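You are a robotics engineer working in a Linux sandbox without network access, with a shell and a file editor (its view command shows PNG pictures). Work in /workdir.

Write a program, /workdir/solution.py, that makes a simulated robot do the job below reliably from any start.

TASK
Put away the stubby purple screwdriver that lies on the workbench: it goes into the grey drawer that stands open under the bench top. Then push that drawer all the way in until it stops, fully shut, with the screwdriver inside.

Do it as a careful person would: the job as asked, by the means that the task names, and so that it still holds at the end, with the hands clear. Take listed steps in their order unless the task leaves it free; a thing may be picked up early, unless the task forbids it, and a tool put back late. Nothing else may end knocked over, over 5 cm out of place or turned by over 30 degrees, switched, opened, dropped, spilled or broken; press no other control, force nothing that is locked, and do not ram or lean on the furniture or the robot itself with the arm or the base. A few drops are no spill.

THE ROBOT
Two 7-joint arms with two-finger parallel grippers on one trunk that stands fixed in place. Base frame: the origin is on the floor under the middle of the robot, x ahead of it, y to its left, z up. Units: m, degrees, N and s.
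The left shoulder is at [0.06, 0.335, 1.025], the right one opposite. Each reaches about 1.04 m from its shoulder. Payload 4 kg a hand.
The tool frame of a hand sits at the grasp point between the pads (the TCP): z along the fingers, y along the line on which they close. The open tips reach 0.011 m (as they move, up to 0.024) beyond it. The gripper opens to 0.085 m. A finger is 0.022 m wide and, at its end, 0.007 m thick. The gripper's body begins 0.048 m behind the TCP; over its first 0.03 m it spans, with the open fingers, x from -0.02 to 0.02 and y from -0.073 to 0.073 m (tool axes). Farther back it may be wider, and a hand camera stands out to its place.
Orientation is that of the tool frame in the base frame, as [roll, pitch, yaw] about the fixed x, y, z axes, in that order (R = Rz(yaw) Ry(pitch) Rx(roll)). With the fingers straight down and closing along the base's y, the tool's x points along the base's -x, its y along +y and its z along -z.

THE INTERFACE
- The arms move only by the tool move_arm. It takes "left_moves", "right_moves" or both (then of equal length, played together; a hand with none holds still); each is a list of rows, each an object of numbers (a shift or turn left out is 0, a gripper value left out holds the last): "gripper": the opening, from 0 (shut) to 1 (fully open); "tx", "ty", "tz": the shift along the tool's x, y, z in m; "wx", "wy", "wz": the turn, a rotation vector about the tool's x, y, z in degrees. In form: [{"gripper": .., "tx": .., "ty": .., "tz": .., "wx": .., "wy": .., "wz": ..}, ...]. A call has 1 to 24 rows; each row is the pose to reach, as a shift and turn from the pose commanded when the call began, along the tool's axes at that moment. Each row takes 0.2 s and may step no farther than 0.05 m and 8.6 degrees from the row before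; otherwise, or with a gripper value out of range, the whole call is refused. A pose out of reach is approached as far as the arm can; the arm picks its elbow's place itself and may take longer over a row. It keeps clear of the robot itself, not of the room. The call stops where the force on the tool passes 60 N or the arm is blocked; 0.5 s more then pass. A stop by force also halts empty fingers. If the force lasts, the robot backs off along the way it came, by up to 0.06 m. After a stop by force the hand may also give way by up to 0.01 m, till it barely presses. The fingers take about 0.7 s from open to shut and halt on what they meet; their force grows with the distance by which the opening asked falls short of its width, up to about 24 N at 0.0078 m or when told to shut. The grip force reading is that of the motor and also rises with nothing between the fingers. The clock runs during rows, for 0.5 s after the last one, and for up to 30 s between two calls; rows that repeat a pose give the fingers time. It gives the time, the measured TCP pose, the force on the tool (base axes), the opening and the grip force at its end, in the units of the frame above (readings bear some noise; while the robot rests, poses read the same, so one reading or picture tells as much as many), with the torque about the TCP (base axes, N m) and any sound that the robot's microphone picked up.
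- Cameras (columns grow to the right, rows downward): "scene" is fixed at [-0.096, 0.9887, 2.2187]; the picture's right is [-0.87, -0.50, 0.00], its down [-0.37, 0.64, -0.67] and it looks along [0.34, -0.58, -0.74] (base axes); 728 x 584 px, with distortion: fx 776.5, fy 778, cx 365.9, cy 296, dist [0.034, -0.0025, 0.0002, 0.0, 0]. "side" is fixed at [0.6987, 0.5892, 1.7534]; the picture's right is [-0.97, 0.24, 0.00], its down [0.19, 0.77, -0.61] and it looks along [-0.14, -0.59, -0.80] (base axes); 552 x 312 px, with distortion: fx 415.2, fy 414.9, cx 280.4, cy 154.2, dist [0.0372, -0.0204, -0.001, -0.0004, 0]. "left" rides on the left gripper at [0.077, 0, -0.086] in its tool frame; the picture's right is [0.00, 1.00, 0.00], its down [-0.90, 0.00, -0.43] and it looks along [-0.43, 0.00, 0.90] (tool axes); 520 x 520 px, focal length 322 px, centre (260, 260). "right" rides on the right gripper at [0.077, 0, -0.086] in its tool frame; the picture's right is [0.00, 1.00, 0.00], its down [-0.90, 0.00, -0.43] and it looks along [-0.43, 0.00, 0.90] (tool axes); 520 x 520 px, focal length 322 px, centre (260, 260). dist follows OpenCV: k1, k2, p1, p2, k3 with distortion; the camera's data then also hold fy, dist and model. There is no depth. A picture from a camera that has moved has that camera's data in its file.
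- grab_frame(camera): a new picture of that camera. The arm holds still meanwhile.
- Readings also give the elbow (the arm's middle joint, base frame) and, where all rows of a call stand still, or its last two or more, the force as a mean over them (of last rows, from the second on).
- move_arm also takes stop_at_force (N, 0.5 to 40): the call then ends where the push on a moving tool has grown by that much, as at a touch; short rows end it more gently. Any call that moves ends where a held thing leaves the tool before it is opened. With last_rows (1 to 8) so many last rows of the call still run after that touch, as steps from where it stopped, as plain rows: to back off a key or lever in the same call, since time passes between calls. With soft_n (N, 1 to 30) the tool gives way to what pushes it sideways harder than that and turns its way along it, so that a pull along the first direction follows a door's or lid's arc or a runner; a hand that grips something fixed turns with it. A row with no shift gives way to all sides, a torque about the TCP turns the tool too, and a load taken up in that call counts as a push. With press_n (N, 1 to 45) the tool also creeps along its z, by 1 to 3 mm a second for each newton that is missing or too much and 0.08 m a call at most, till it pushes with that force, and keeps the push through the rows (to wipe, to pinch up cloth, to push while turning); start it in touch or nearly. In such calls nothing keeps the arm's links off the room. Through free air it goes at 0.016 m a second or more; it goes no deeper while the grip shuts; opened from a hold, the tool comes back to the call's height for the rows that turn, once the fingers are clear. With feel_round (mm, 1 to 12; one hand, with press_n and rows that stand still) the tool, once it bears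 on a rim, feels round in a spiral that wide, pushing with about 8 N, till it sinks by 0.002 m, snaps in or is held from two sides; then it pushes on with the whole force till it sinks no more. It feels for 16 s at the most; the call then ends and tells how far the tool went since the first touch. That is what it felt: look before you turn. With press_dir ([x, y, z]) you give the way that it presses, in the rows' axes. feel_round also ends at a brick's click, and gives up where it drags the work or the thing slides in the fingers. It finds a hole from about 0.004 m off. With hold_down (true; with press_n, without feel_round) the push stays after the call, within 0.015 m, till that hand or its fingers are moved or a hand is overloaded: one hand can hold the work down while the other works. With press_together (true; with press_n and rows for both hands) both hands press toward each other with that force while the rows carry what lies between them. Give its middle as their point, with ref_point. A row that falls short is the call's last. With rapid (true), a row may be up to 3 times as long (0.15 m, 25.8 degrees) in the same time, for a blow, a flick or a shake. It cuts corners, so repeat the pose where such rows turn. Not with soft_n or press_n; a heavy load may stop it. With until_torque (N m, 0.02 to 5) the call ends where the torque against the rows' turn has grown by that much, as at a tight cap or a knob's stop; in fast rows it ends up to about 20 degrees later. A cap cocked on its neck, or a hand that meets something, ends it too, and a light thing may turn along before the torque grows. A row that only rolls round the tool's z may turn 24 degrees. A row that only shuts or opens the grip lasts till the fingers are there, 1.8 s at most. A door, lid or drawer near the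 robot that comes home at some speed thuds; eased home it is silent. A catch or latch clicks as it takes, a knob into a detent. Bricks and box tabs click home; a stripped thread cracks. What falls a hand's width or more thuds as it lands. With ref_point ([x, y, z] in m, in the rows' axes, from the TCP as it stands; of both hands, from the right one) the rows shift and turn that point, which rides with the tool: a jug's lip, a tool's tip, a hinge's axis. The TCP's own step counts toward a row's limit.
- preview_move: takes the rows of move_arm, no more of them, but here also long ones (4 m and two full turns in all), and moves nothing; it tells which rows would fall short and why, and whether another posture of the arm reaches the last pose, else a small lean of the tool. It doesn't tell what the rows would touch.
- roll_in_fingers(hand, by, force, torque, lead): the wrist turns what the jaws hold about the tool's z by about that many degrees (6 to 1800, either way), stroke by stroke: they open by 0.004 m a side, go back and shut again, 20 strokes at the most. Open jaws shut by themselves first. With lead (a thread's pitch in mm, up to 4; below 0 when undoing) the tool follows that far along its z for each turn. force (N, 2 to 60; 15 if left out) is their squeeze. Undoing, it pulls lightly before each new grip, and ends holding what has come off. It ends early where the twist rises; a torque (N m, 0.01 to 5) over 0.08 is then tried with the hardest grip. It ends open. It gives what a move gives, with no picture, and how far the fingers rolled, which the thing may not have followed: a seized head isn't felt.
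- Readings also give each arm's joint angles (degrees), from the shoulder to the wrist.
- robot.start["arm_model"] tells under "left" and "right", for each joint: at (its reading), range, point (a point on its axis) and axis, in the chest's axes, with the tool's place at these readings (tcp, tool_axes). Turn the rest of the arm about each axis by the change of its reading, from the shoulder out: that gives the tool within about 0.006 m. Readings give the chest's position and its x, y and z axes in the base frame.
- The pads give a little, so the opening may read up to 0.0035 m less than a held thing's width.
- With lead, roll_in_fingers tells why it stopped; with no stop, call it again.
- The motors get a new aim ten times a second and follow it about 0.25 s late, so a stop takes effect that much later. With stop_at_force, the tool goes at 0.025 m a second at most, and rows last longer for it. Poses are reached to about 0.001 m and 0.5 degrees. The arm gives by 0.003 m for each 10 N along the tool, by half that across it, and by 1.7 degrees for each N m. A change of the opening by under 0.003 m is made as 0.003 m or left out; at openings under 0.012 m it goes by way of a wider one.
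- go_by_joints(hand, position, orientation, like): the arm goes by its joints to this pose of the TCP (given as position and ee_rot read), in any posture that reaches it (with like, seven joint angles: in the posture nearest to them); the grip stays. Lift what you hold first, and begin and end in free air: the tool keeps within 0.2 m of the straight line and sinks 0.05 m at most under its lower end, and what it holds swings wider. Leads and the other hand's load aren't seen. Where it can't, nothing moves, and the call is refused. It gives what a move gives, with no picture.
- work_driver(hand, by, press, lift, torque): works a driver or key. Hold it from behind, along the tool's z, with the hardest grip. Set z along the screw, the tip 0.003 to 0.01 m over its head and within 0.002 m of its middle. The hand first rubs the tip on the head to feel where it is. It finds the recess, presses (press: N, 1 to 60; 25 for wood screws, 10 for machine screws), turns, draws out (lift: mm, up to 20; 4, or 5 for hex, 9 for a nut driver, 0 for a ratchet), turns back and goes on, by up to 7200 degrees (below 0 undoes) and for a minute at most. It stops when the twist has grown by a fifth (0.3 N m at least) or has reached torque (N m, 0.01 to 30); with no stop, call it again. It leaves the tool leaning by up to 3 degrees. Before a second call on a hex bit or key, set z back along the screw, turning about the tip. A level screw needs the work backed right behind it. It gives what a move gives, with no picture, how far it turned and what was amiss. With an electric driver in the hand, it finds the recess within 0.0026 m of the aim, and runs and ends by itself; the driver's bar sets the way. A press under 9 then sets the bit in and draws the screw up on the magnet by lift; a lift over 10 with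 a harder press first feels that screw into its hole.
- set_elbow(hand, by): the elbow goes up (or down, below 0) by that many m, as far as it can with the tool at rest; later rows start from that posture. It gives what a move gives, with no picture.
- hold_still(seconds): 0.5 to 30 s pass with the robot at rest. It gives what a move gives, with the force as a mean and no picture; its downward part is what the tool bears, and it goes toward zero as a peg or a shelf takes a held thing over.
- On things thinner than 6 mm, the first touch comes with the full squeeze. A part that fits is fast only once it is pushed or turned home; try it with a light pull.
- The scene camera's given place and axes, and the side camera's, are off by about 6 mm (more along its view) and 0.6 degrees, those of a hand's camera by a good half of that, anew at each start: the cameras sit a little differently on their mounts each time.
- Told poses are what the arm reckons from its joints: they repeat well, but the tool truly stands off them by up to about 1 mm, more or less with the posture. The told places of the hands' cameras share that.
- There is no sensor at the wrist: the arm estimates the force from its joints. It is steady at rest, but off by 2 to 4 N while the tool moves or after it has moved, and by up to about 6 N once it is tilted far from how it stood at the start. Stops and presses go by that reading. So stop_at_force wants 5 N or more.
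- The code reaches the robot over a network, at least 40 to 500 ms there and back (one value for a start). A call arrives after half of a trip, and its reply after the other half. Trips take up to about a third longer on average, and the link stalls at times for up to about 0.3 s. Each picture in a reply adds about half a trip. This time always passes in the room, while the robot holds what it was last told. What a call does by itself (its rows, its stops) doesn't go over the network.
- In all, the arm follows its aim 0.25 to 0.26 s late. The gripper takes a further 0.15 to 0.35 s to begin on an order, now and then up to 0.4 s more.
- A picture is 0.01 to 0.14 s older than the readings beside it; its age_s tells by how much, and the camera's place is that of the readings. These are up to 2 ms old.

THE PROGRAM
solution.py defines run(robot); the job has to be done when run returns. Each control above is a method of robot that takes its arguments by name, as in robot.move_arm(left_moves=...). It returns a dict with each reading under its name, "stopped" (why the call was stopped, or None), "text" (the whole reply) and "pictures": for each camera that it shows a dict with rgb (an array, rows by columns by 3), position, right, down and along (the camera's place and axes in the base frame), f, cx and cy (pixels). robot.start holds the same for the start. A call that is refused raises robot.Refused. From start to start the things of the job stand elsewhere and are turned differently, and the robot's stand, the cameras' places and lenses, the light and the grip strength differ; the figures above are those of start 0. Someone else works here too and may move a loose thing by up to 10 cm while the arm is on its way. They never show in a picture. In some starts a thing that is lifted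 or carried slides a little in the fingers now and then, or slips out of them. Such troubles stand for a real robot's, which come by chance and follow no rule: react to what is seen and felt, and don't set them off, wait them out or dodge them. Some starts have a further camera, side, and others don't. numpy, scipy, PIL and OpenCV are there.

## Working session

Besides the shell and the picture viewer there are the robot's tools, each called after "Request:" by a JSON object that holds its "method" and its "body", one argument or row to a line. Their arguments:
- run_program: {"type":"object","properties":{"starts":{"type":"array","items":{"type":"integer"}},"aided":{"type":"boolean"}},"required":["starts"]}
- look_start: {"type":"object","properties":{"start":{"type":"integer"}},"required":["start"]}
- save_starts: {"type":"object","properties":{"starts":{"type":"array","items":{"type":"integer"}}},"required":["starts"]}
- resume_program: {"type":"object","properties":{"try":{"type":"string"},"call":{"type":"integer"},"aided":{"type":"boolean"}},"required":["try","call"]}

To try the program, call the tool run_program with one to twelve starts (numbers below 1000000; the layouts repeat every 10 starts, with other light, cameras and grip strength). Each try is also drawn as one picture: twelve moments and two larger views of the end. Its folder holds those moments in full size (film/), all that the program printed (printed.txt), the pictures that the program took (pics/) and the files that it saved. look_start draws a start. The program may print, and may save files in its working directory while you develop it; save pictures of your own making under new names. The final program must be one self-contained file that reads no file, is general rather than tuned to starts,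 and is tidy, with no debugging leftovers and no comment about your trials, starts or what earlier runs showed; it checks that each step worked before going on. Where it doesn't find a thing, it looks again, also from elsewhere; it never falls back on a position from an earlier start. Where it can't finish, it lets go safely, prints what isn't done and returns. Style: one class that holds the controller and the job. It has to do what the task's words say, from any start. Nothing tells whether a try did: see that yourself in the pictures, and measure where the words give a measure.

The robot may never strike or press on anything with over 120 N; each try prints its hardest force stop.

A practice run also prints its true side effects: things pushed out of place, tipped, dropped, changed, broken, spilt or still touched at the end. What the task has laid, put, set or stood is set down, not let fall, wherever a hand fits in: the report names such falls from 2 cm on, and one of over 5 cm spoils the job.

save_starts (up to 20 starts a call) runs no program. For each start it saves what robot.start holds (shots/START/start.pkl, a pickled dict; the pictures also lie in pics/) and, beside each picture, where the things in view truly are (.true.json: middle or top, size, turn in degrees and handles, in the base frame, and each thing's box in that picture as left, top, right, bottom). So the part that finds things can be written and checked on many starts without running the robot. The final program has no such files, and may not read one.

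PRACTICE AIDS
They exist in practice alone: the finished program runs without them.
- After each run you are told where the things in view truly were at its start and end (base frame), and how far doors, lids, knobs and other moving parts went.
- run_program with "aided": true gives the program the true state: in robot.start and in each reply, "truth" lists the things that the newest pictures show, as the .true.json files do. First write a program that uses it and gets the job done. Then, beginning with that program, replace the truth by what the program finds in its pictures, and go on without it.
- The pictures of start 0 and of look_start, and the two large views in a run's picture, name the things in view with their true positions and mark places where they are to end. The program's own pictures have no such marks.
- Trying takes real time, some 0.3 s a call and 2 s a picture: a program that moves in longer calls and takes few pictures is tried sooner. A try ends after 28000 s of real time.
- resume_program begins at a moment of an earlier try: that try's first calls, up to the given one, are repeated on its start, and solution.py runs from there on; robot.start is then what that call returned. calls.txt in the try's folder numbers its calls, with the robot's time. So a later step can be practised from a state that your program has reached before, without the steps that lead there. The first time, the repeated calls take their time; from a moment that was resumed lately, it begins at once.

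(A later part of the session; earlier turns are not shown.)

View /workdir/dev/m1.png

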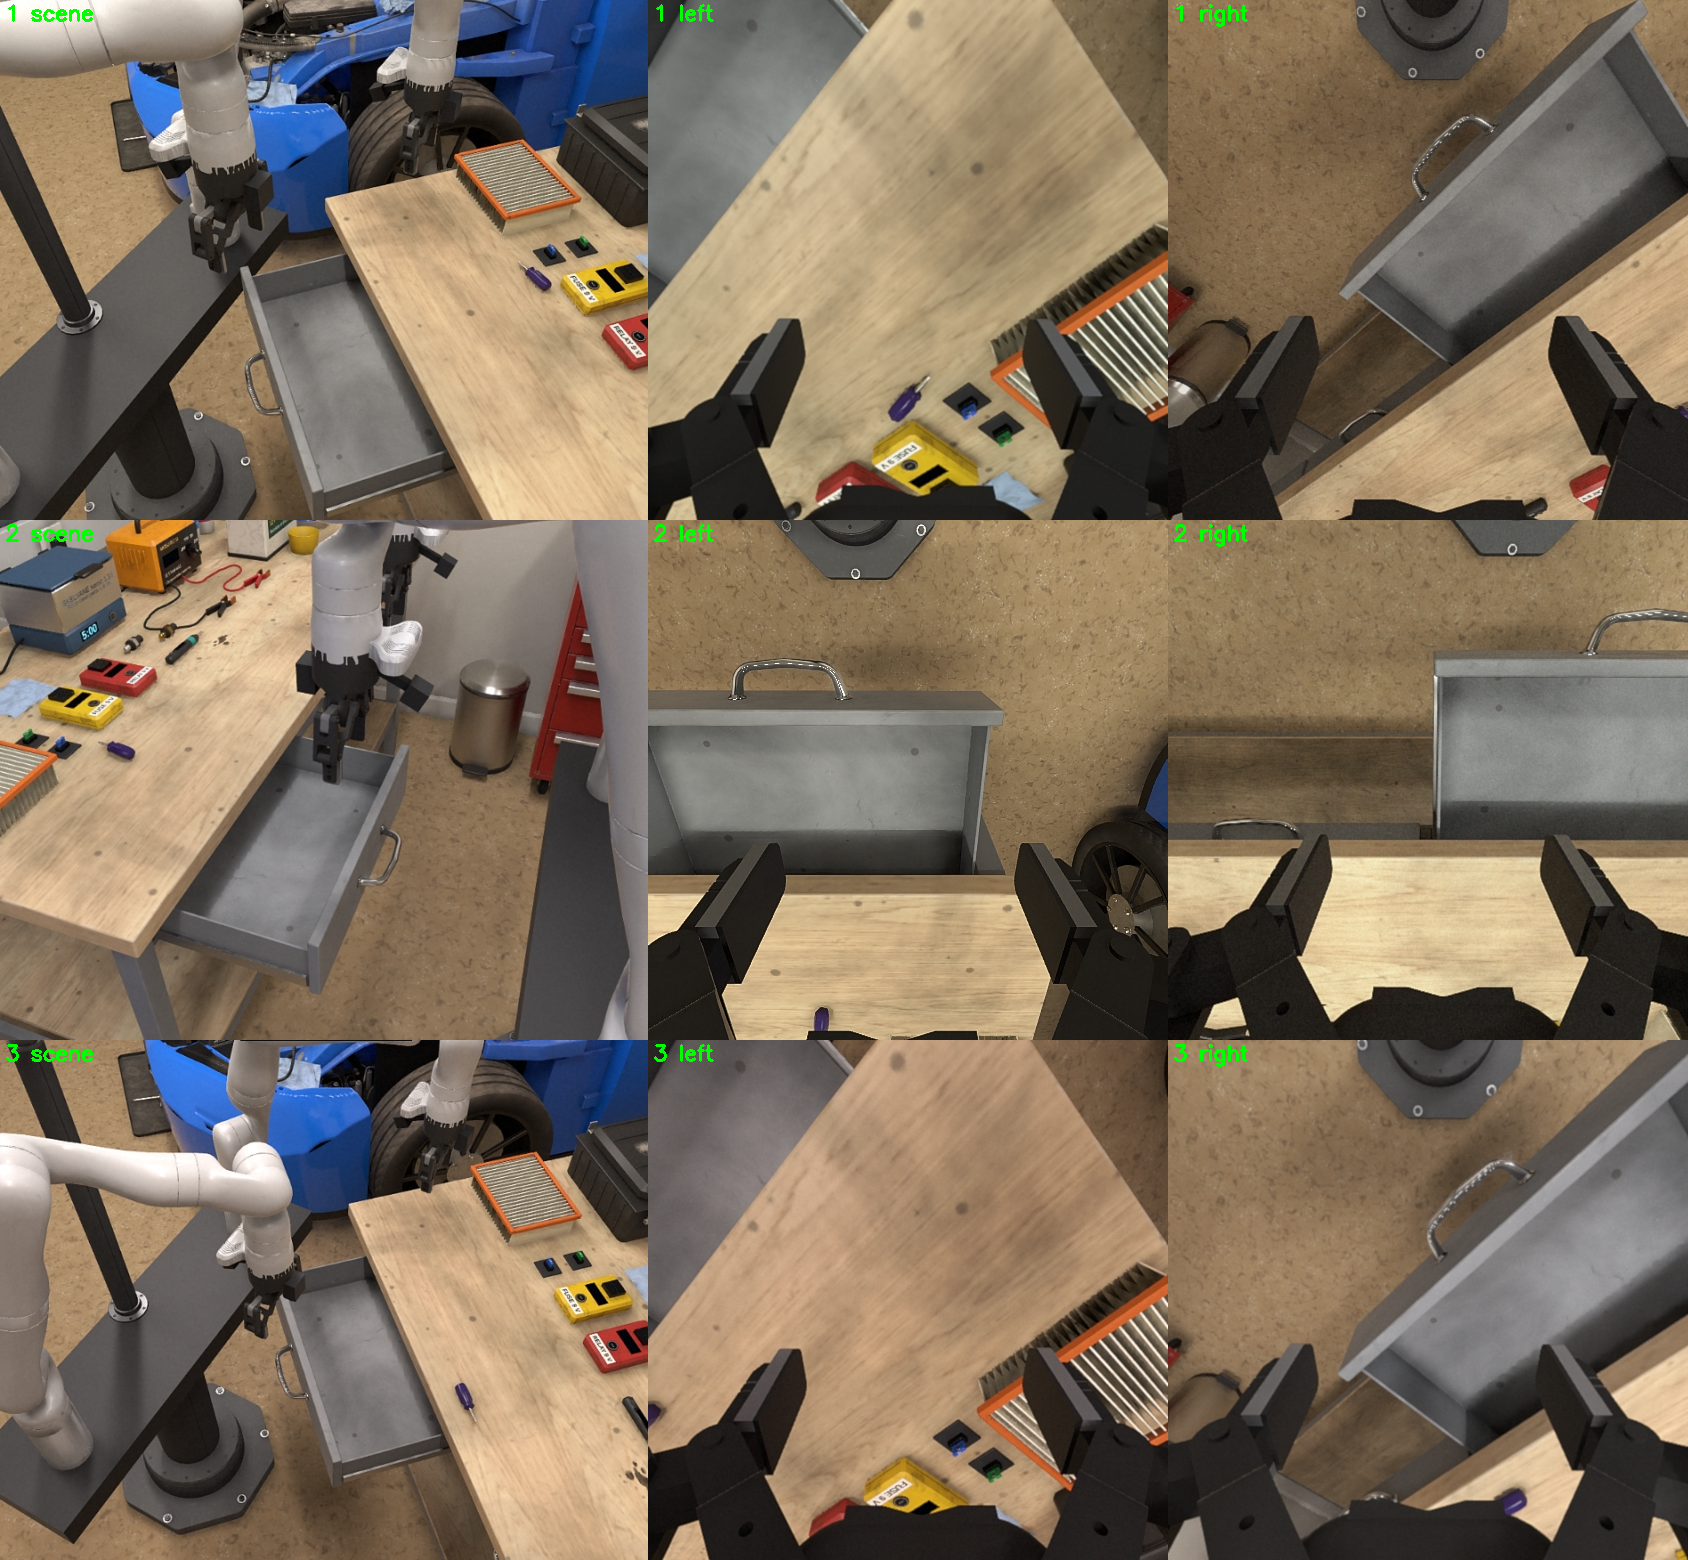

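View /workdir/dev/m2.png

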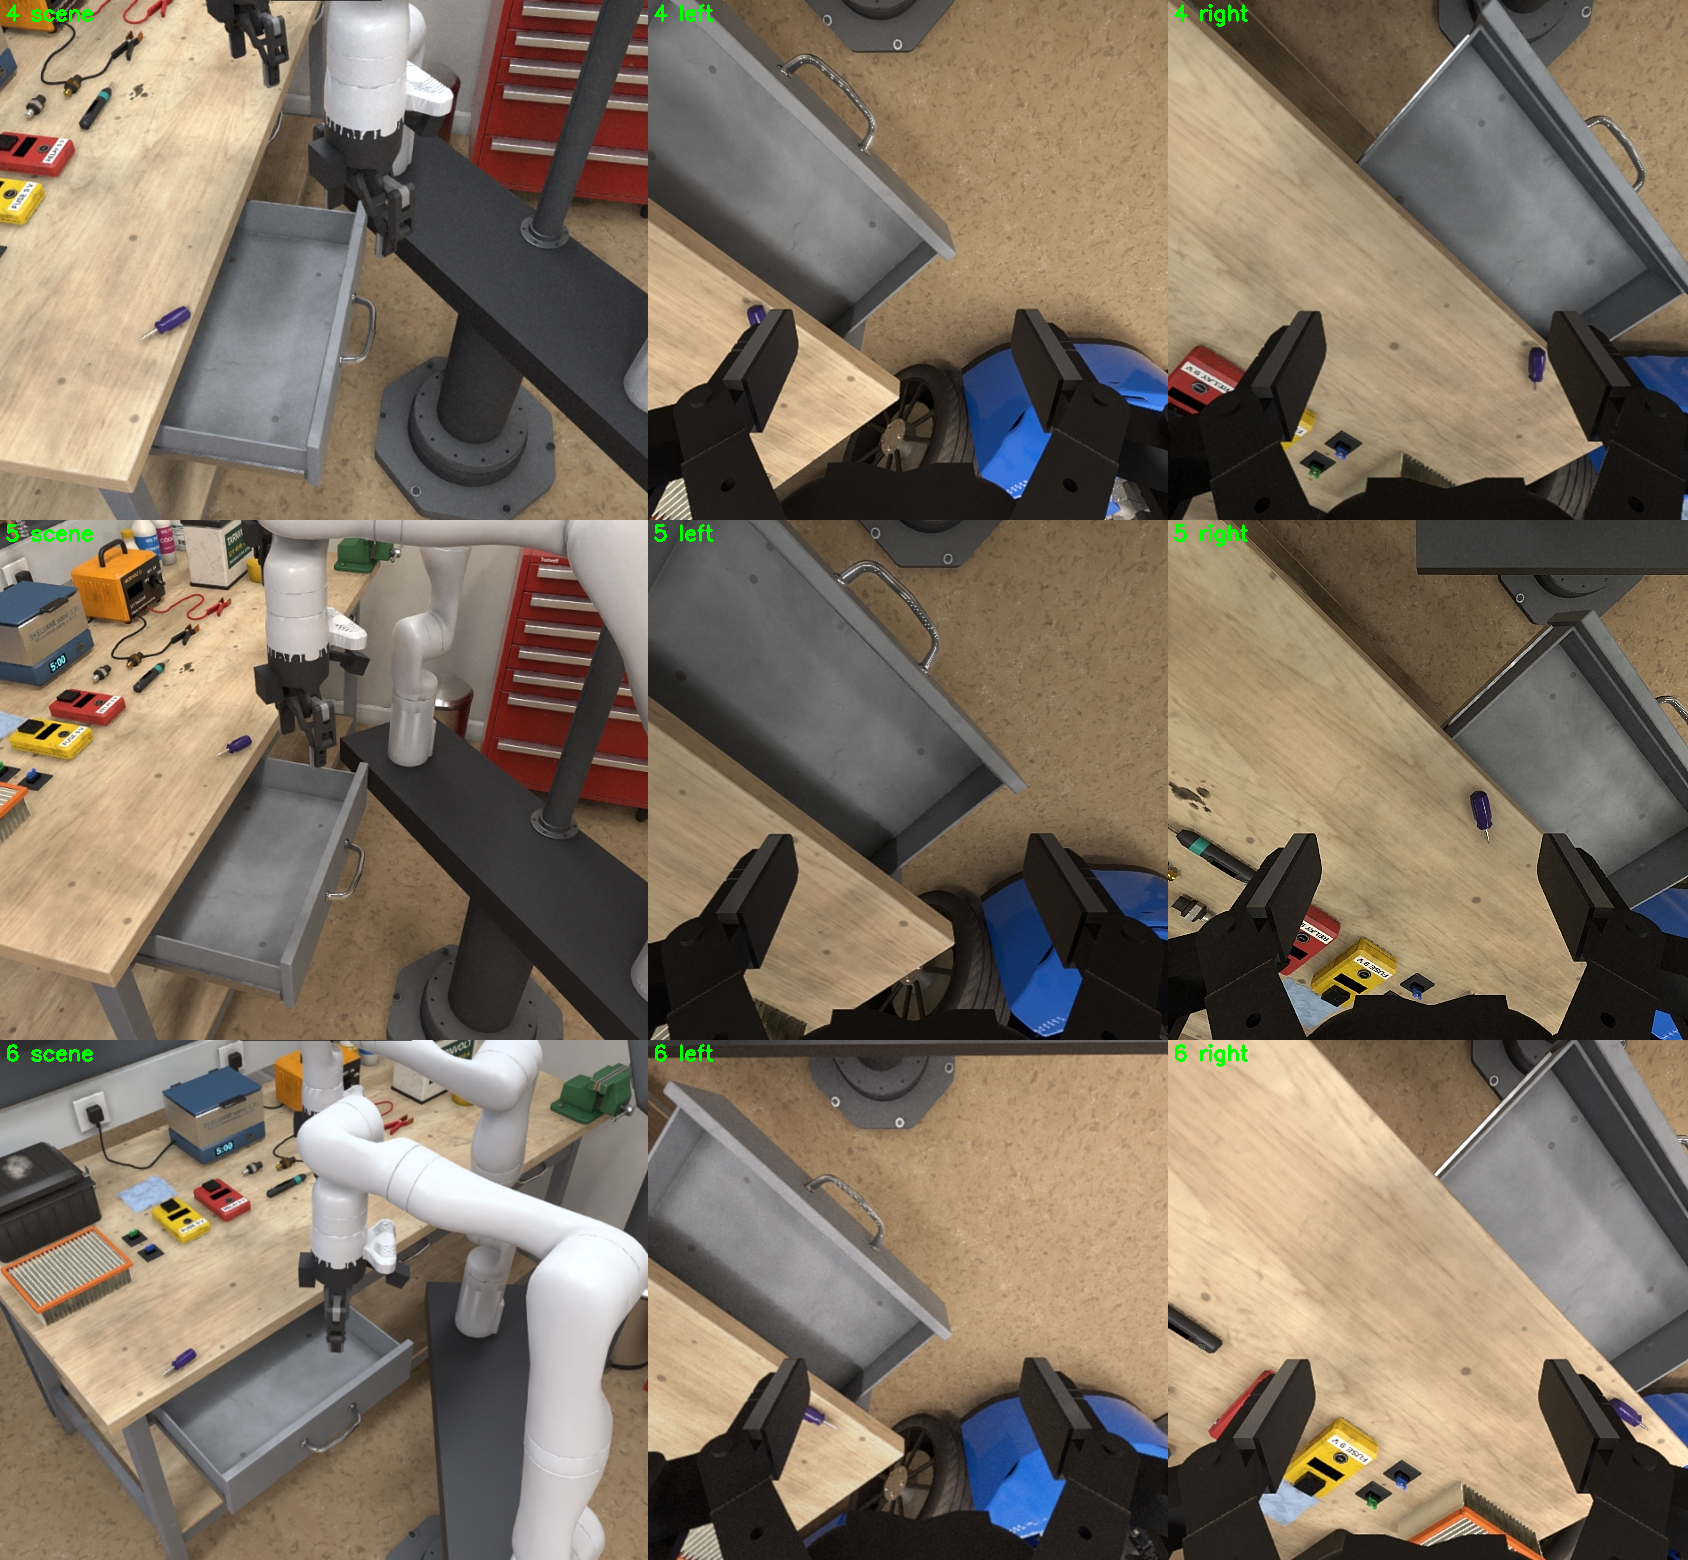

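View /workdir/dev/m3.png

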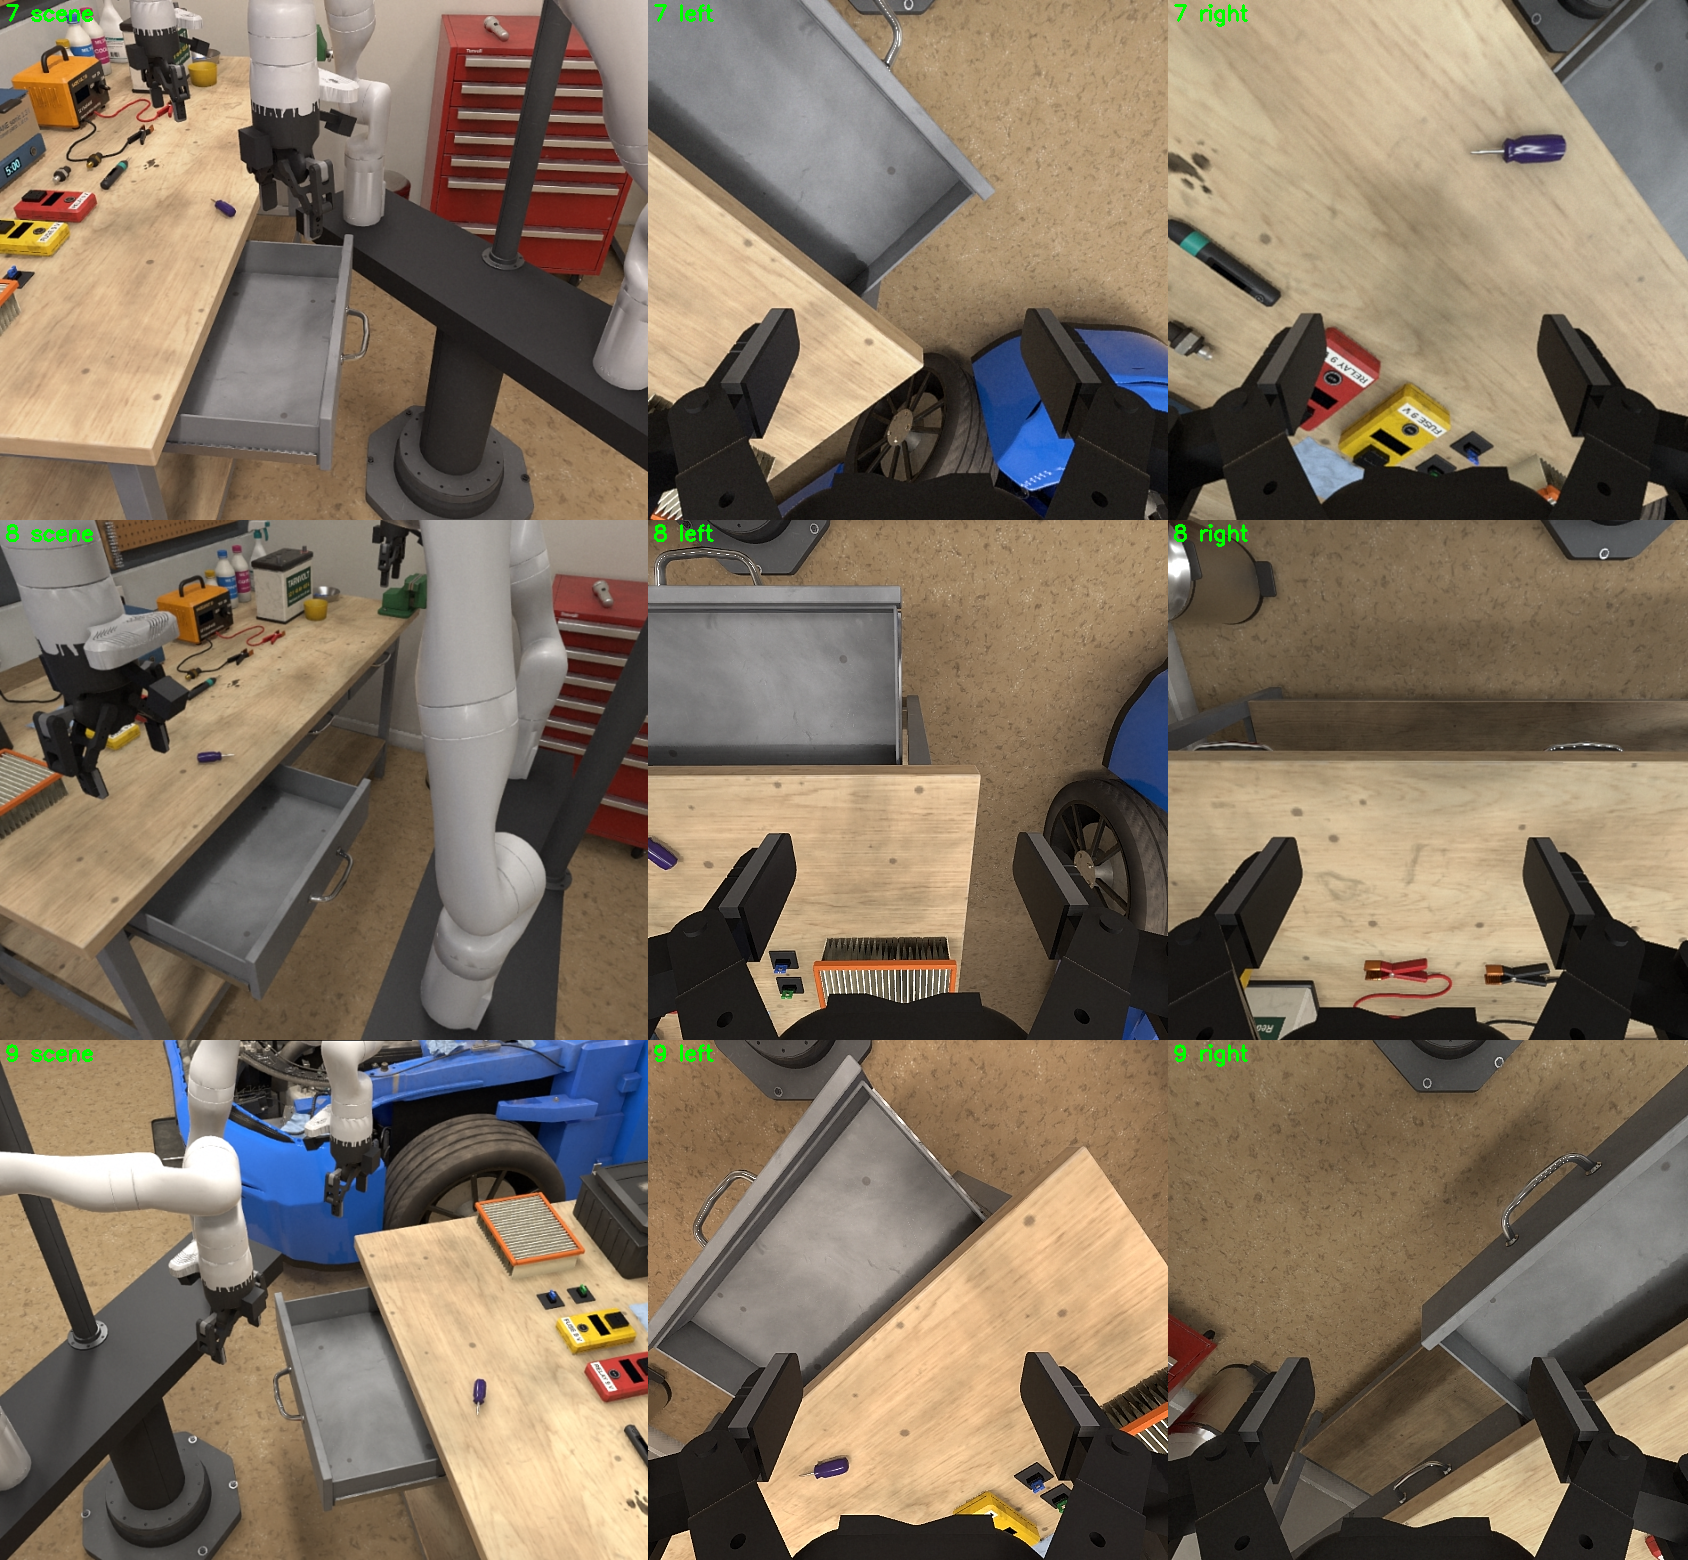

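```bash
cd /workdir; python3 -c "
import pickle, numpy as np, cv2
out=[]
for i,box in [(2,(300,100,520,340)),(7,(240,40,460,280)),(8,(10,80,230,320)),(1,(150,80,370,320)),(4,(320,50,540,290)),(12,(290,100,510,340))]:
    s=pickle.load(open(f'shots/{i}/start.pkl','rb'))
    im=s['pictures']['scene']['rgb'][box[1]:box[3],box[0]:box[2],::-1]
    im=(255*(im/255.)**0.6).astype(np.uint8)
    out.append(cv2.resize(im,None,fx=2.6,fy=2.6,interpolation=cv2.INTER_CUBIC))
cv2.imwrite('dev/z.png',np.vstack([np.hstack(out[:3]),np.hstack(out[3:])]))
"
```

```text
(no output)
```

View /workdir/dev/z.png

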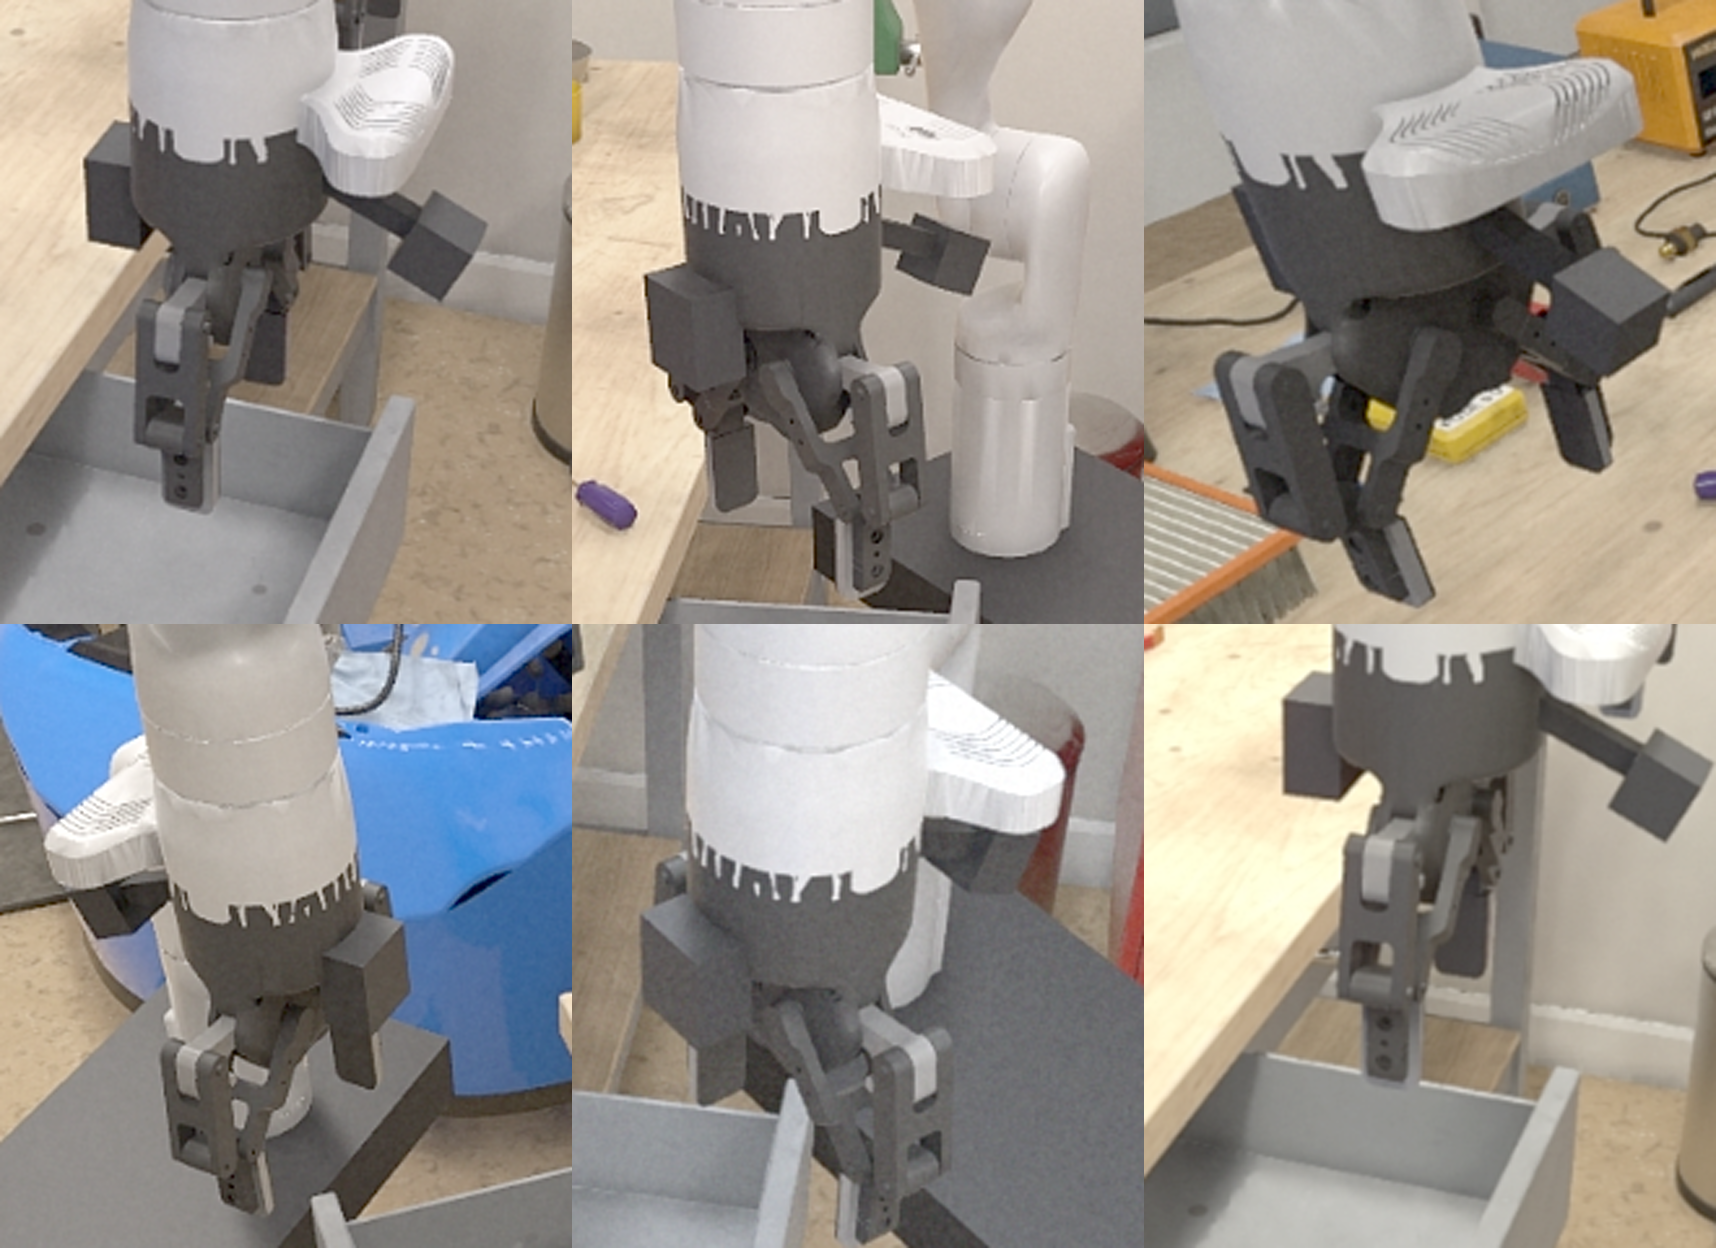

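```bash
cd /workdir; cat > dev/util.py <<'E'
import pickle, numpy as np, cv2, json
from scipy.spatial.transform import Rotation as Rot
def load(i): return pickle.load(open(f'/workdir/shots/{i}/start.pkl','rb'))
def truth(i):
    t={}
    import glob
    for f in glob.glob(f'/workdir/shots/{i}/pics/*.true.json'):
        for th in json.load(open(f))['things']: t[th['name']]=th
    return t
def project(p,P):
    P=np.asarray(P,float); R=np.array([p['right'],p['down'],p['along']])
    c=(P-np.array(p['position']))@R.T
    x=c[...,0]/c[...,2]; y=c[...,1]/c[...,2]
    if 'dist' in p:
        k1,k2,p1,p2,k3=p['dist']; r2=x*x+y*y; g=1+k1*r2+k2*r2*r2+k3*r2**3
        x,y=x*g+2*p1*x*y+p2*(r2+2*x*x), y*g+p1*(r2+2*y*y)+2*p2*x*y
    return np.stack([p['cx']+p['f']*x,p['cy']+p.get('fy',p['f'])*y],-1)
def box_edges(lo,hi):
    import itertools
    c=np.array(list(itertools.product(*zip(lo,hi))))
    return [(c[i],c[j]) for i in range(8) for j in range(i) if bin(i^j).count('1')==1]
def draw(im,p,edges,col,scale=1,off=(0,0),shift=-0.5):
    for a,b in edges:
        P=np.linspace(a,b,12)
        R=np.array([p['right'],p['down'],p['along']])
        ok=((P-np.array(p['position']))@R.T)[:,2]>0.02
        if ok.sum()<2: continue
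        uv=(project(p,P[ok])-off)*scale+shift
        cv2.polylines(im,[np.round(uv*16).astype(np.int32)],False,col,1,cv2.LINE_AA,4)
def drawer_frame(t):
    d=t['left workbench drawer']; a=-np.array(d['axis']); a/=np.linalg.norm(a)
    l=np.array([-a[1],a[0],0]); h=np.array(d['handles'][0]); h[2]=0
    return h,np.stack([a,l,[0,0,1]],1)
E
cat > dev/hand.py <<'E'
import sys; sys.path.insert(0,'dev')
from util import *
out=[]
def circ(r,z): 
    t=np.linspace(0,2*np.pi,17); P=np.stack([r*np.cos(t),r*np.sin(t),z+0*t],1); return list(zip(P[:-1],P[1:]))
for i,hand,box in [(2,'left',(300,100,520,340)),(7,'left',(240,40,460,280)),(8,'left',(10,80,230,320)),(1,'right',(150,80,370,320)),(4,'left',(320,50,540,290)),(12,'left',(290,100,510,340))]:
    s=load(i); p=s['pictures']['scene']
    im=p['rgb'][box[1]:box[3],box[0]:box[2],::-1]
    im=(255*(im/255.)**0.6).astype(np.uint8)
    im=cv2.resize(im,None,fx=2.6,fy=2.6,interpolation=cv2.INTER_CUBIC)
    R=Rot.from_euler('xyz',s[hand+'_ee_rot'],degrees=True).as_matrix(); t=np.array(s[hand+'_position'])
    T=lambda E:[(R@a+t,R@b+t) for a,b in E]
    draw(im,p,T(box_edges((-.011,.0425,-.027),(.011,.05,.011))+box_edges((-.011,-.05,-.027),(.011,-.0425,.011))),(0,255,0),2.6,box[:2])
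    draw(im,p,T(box_edges((-.06,-.02,-.135),(-.036,.02,-.09))),(0,0,255),2.6,box[:2])
    draw(im,p,T(box_edges((.064,-.015,-.118),(.102,.015,-.08))),(255,0,0),2.6,box[:2])
    draw(im,p,T(box_edges((.036,-.045,-.17),(.075,.045,-.142))),(255,0,255),2.6,box[:2])
    draw(im,p,T(circ(.04,-.1)+circ(.04,-.14)),(0,255,255),2.6,box[:2])
    out.append(im)
cv2.imwrite('dev/z.png',np.vstack([np.hstack(out[:3]),np.hstack(out[3:])]))
E
python3 dev/hand.py
```

```text
(no output)
```

View /workdir/dev/z.png

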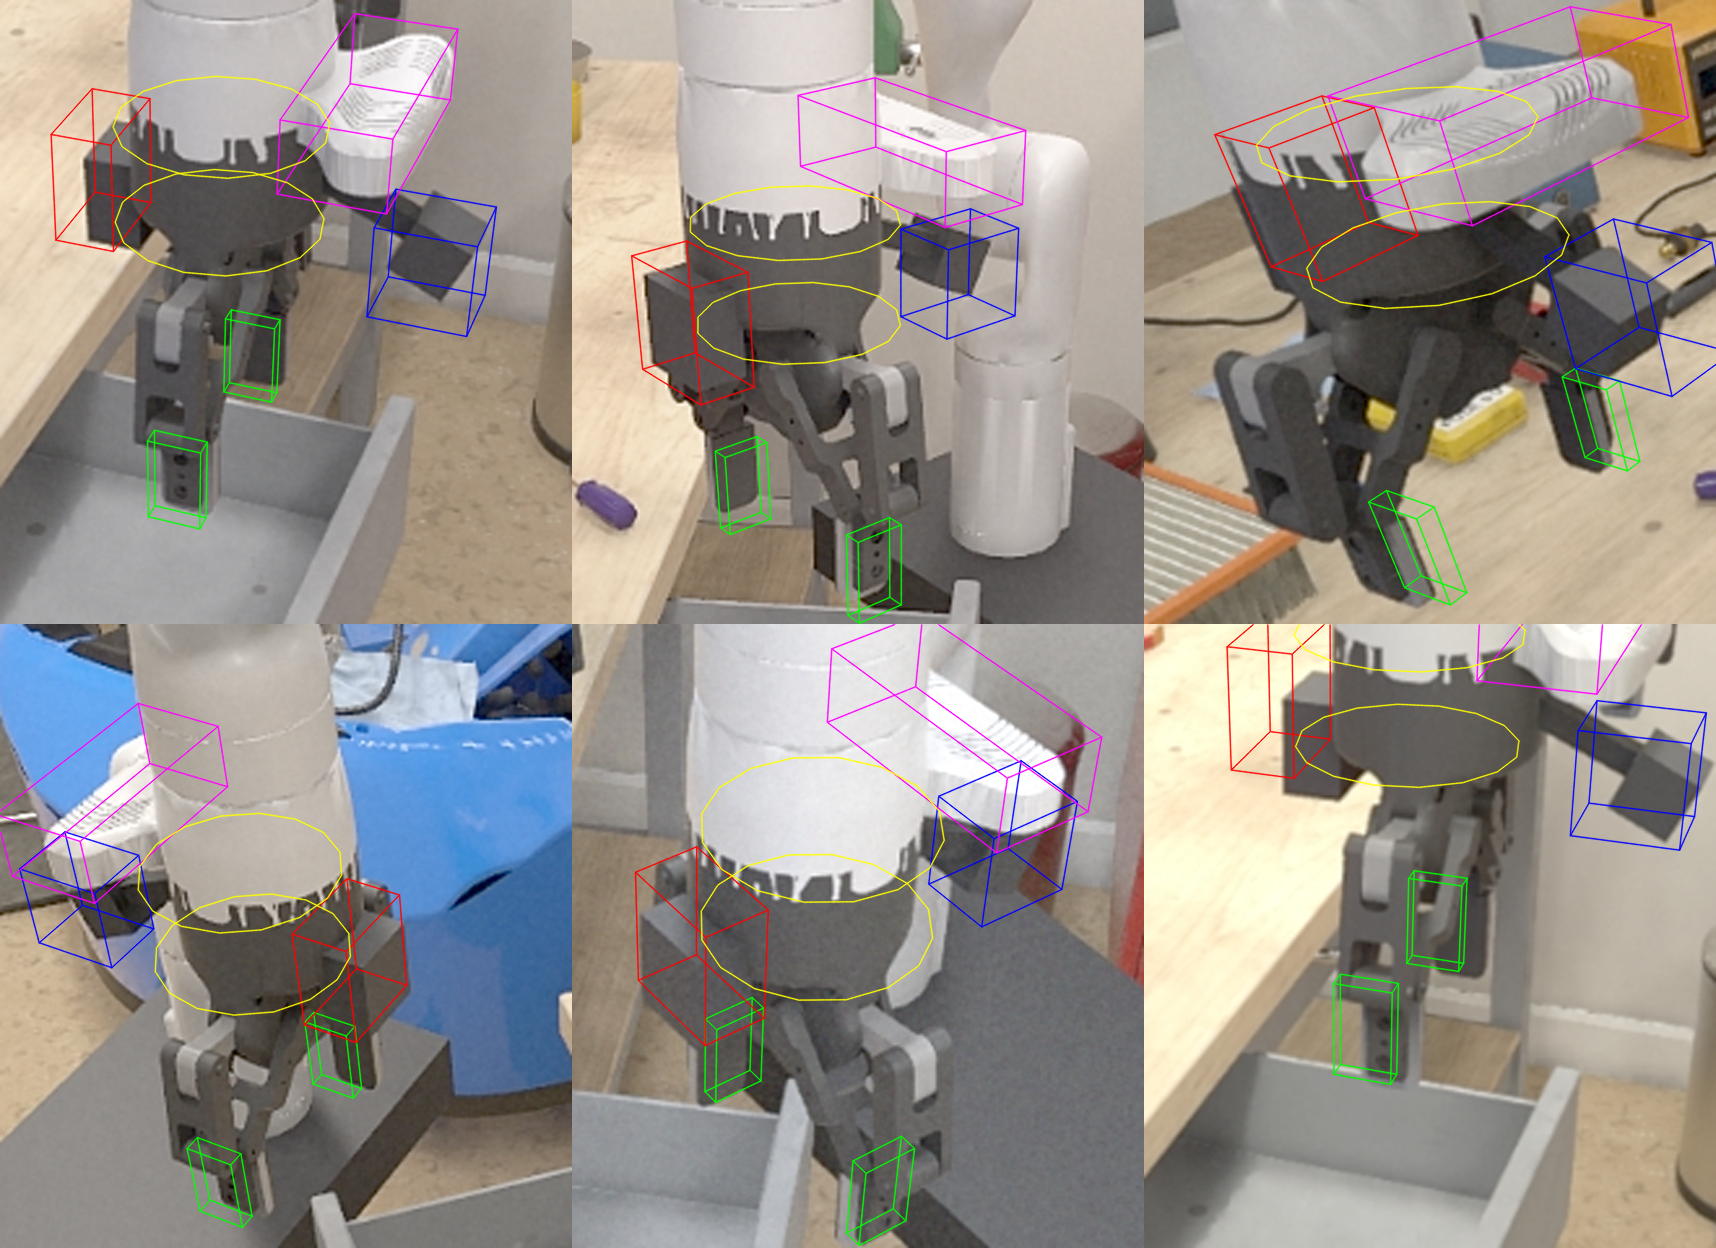

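```bash
cd /workdir; cat > dev/drw.py <<'E'
import sys; sys.path.insert(0,'dev')
from util import *
out=[]
for i,c in [(0,'right'),(2,'left'),(1,'right'),(9,'left'),(7,'scene'),(8,'scene')]:
    s=load(i); p=s['pictures'][c]; o,R=drawer_frame(truth(i))
    im=p['rgb'][:520,:,::-1] if c!='scene' else p['rgb'][64:,100:620,::-1]
    off=(0,0) if c!='scene' else (100,64)
    im=(255*(im/255.)**0.7).astype(np.uint8)
    k=1.3
    im=cv2.resize(im,None,fx=k,fy=k,interpolation=cv2.INTER_CUBIC)
    T=lambda E:[(R@a+o,R@b+o) for a,b in E]
    draw(im,p,T(box_edges((.036,-.25,.695),(.054,.25,.815))),(0,255,0),k,off)
    draw(im,p,T(box_edges((.062,-.2325,.707),(.27,.2325,.79))),(0,0,255),k,off)
    draw(im,p,T(box_edges((.27,-1.5,.82),(.9,.345,.86))),(255,0,0),k,off)
    draw(im,p,T(box_edges((0,-.064,.758),(.036,.064,.758))),(255,0,255),k,off)
    out.append(im)
cv2.imwrite('dev/z.png',np.vstack([np.hstack(out[:3]),np.hstack(out[3:])]))
E
python3 dev/drw.py
```

```text
(no output)
```

View /workdir/dev/z.png

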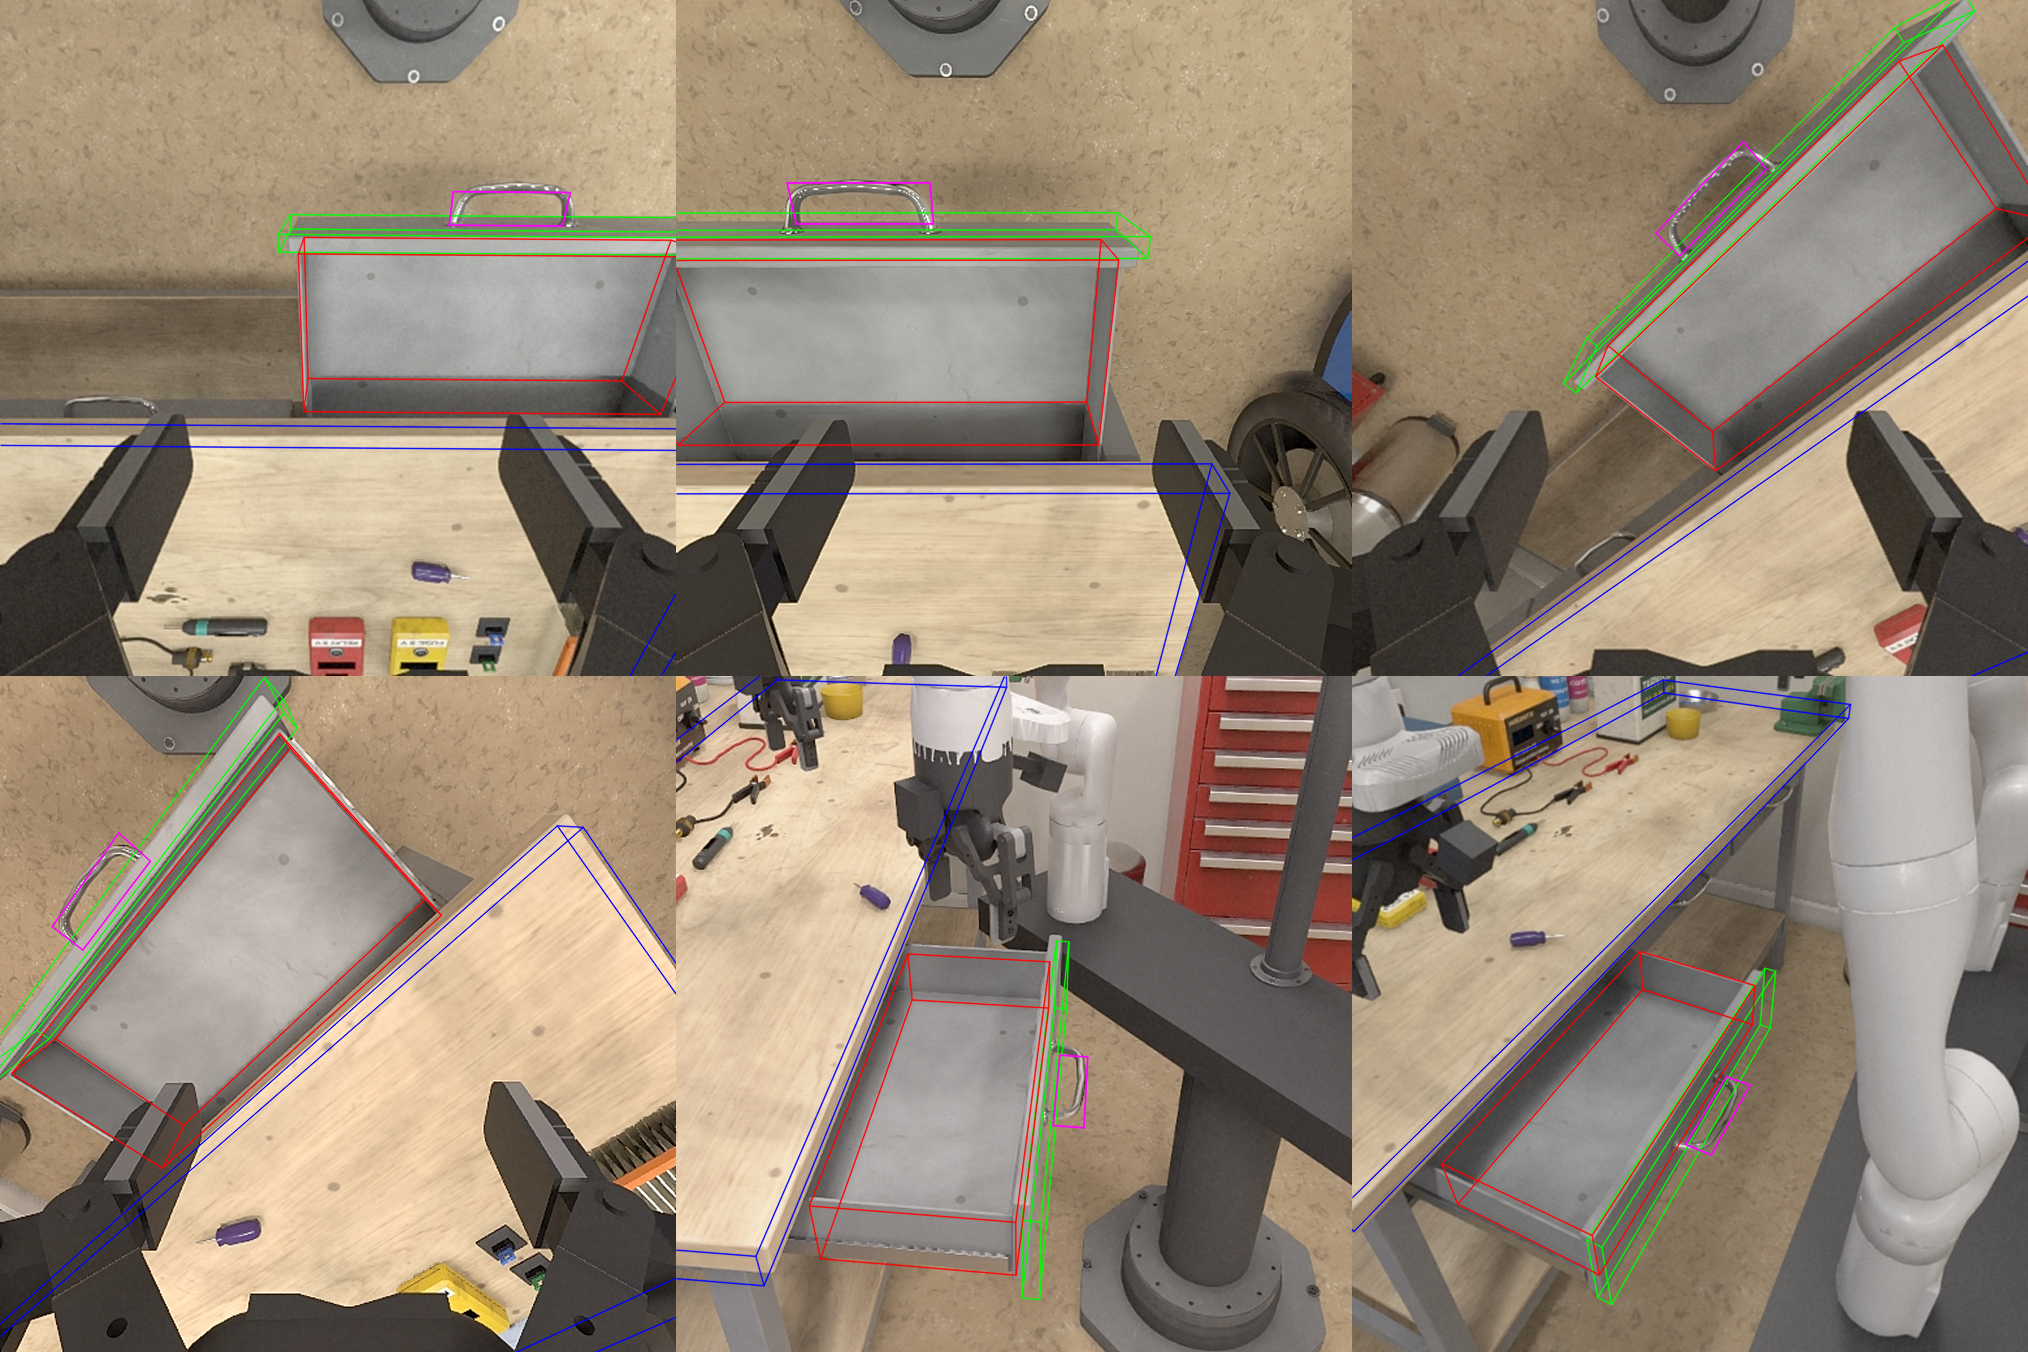

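```bash
cd /workdir; cat > dev/acc.py <<'E'
import sys; sys.path.insert(0,'dev')
from util import *
from scipy.ndimage import map_coordinates, maximum_filter, gaussian_filter
def acc(us,zs,ts,mk,cams):
    U,Z=np.meshgrid(us,zs); tot=np.zeros(U.shape); cnt=np.zeros(U.shape)
    for i in range(20):
        s=load(i); o,R=drawer_frame(truth(i))
        for c in cams:
            if c not in s['pictures']: continue
            p=s['pictures'][c]; g=np.log(p['rgb'].astype(np.float32)+10)
            g=cv2.GaussianBlur(g,(0,0),0.7)
            gx=cv2.Sobel(g,cv2.CV_32F,1,0)/8; gy=cv2.Sobel(g,cv2.CV_32F,0,1)/8
            sm=np.zeros(U.shape+(3,)); n=np.zeros(U.shape)
            for t in ts:
                uv=project(p,mk(U,Z,t)@R.T+o); d=project(p,mk(U,Z,t+.001)@R.T+o)-uv; d/=np.linalg.norm(d,axis=-1,keepdims=True)
                uv=(uv-0.5).astype(np.float32)
                ok=(uv[...,0]>2)&(uv[...,0]<g.shape[1]-3)&(uv[...,1]>2)&(uv[...,1]<(310 if c in('left','right') else g.shape[0]-3))
                a=cv2.remap(gx,uv[...,0],uv[...,1],1); b=cv2.remap(gy,uv[...,0],uv[...,1],1)
                sm+=(a*d[...,1:]-b*d[...,:1])*ok[...,None]; n+=ok
            v=np.linalg.norm(sm,axis=-1)/np.maximum(n,1); w=(n>=4)
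            if w.sum()>100:
                v=np.minimum(v/ (np.percentile(v[w],95)+1e-6),1.2)
                tot+=v*w; cnt+=w
    m=tot/np.maximum(cnt,1)
    m2=gaussian_filter(m,1.0)
    pk=np.argwhere((m2==maximum_filter(m2,9))&(m2>0.6*m2.max()))
    for r,c in pk: print(round(us[c],4),round(zs[r],4),round(m2[r,c],2))
    return cv2.resize((255*m/m.max()).astype(np.uint8)[::-1],None,fx=3,fy=3)
zs=np.arange(0.66,0.9,0.001)
print('a,z'); A=acc(np.arange(-0.02,0.36,0.001),zs,np.r_[-.22:-.08:8j,.08:.22:8j],lambda U,Z,t:np.stack([U,t+0*U,Z],-1),['left','right','scene','side'])
print('l,z'); B=acc(np.arange(0.17,0.38,0.001),zs,np.linspace(.08,.22,10),lambda U,Z,t:np.stack([t+0*U,U,Z],-1),['left','right','scene','side'])
print('-l,z'); C=acc(np.arange(0.17,0.38,0.001),zs,np.linspace(.08,.22,10),lambda U,Z,t:np.stack([t+0*U,-U,Z],-1),['left','right','scene','side'])
print('bench end'); D=acc(np.arange(0.27,0.44,0.001),zs,np.linspace(.28,.45,10),lambda U,Z,t:np.stack([t+0*U,U,Z],-1),['left','right','scene','side'])
top=np.hstack([A,D]); bot=np.hstack([B,C]); bot=np.pad(bot,((0,0),(0,top.shape[1]-bot.shape[1])))
cv2.imwrite('dev/z.png',np.vstack([top,bot]))
E
time python3 dev/acc.py
```

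```text
a,z
0.05 0.666 0.46
0.267 0.71 0.63
0.065 0.722 0.46
0.247 0.741 0.53
0.311 0.746 0.5
0.307 0.755 0.51
0.291 0.756 0.49
0.301 0.761 0.5
0.053 0.762 0.52
0.296 0.768 0.5
0.29 0.775 0.52
0.05 0.781 0.61
0.28 0.789 0.54
0.289 0.793 0.49
0.048 0.794 0.61
0.062 0.794 0.54
0.042 0.817 0.64
0.057 0.818 0.53
0.272 0.818 0.52
0.252 0.827 0.74
0.035 0.844 0.48
0.254 0.857 0.64
0.222 0.887 0.45
0.231 0.899 0.48
l,z
0.236 0.708 0.55
0.229 0.713 0.54
0.246 0.733 0.42
0.246 0.749 0.43
0.258 0.749 0.49
0.253 0.76 0.47
0.267 0.761 0.47
0.257 0.765 0.47
0.237 0.789 0.69
-l,z
0.237 0.697 0.56
0.228 0.698 0.55
0.23 0.705 0.56
0.217 0.717 0.42
0.235 0.784 0.67
bench end
0.336 0.806 0.42
0.365 0.839 0.49
0.353 0.849 0.61
0.371 0.854 0.48
0.345 0.858 0.58
0.379 0.865 0.44
0.365 0.87 0.49
0.369 0.881 0.5
0.374 0.89 0.49
0.4 0.89 0.43
0.362 0.894 0.41
0.387 0.899 0.39
real	0m23.560s
user	0m23.335s
sys	0m0.304s
```

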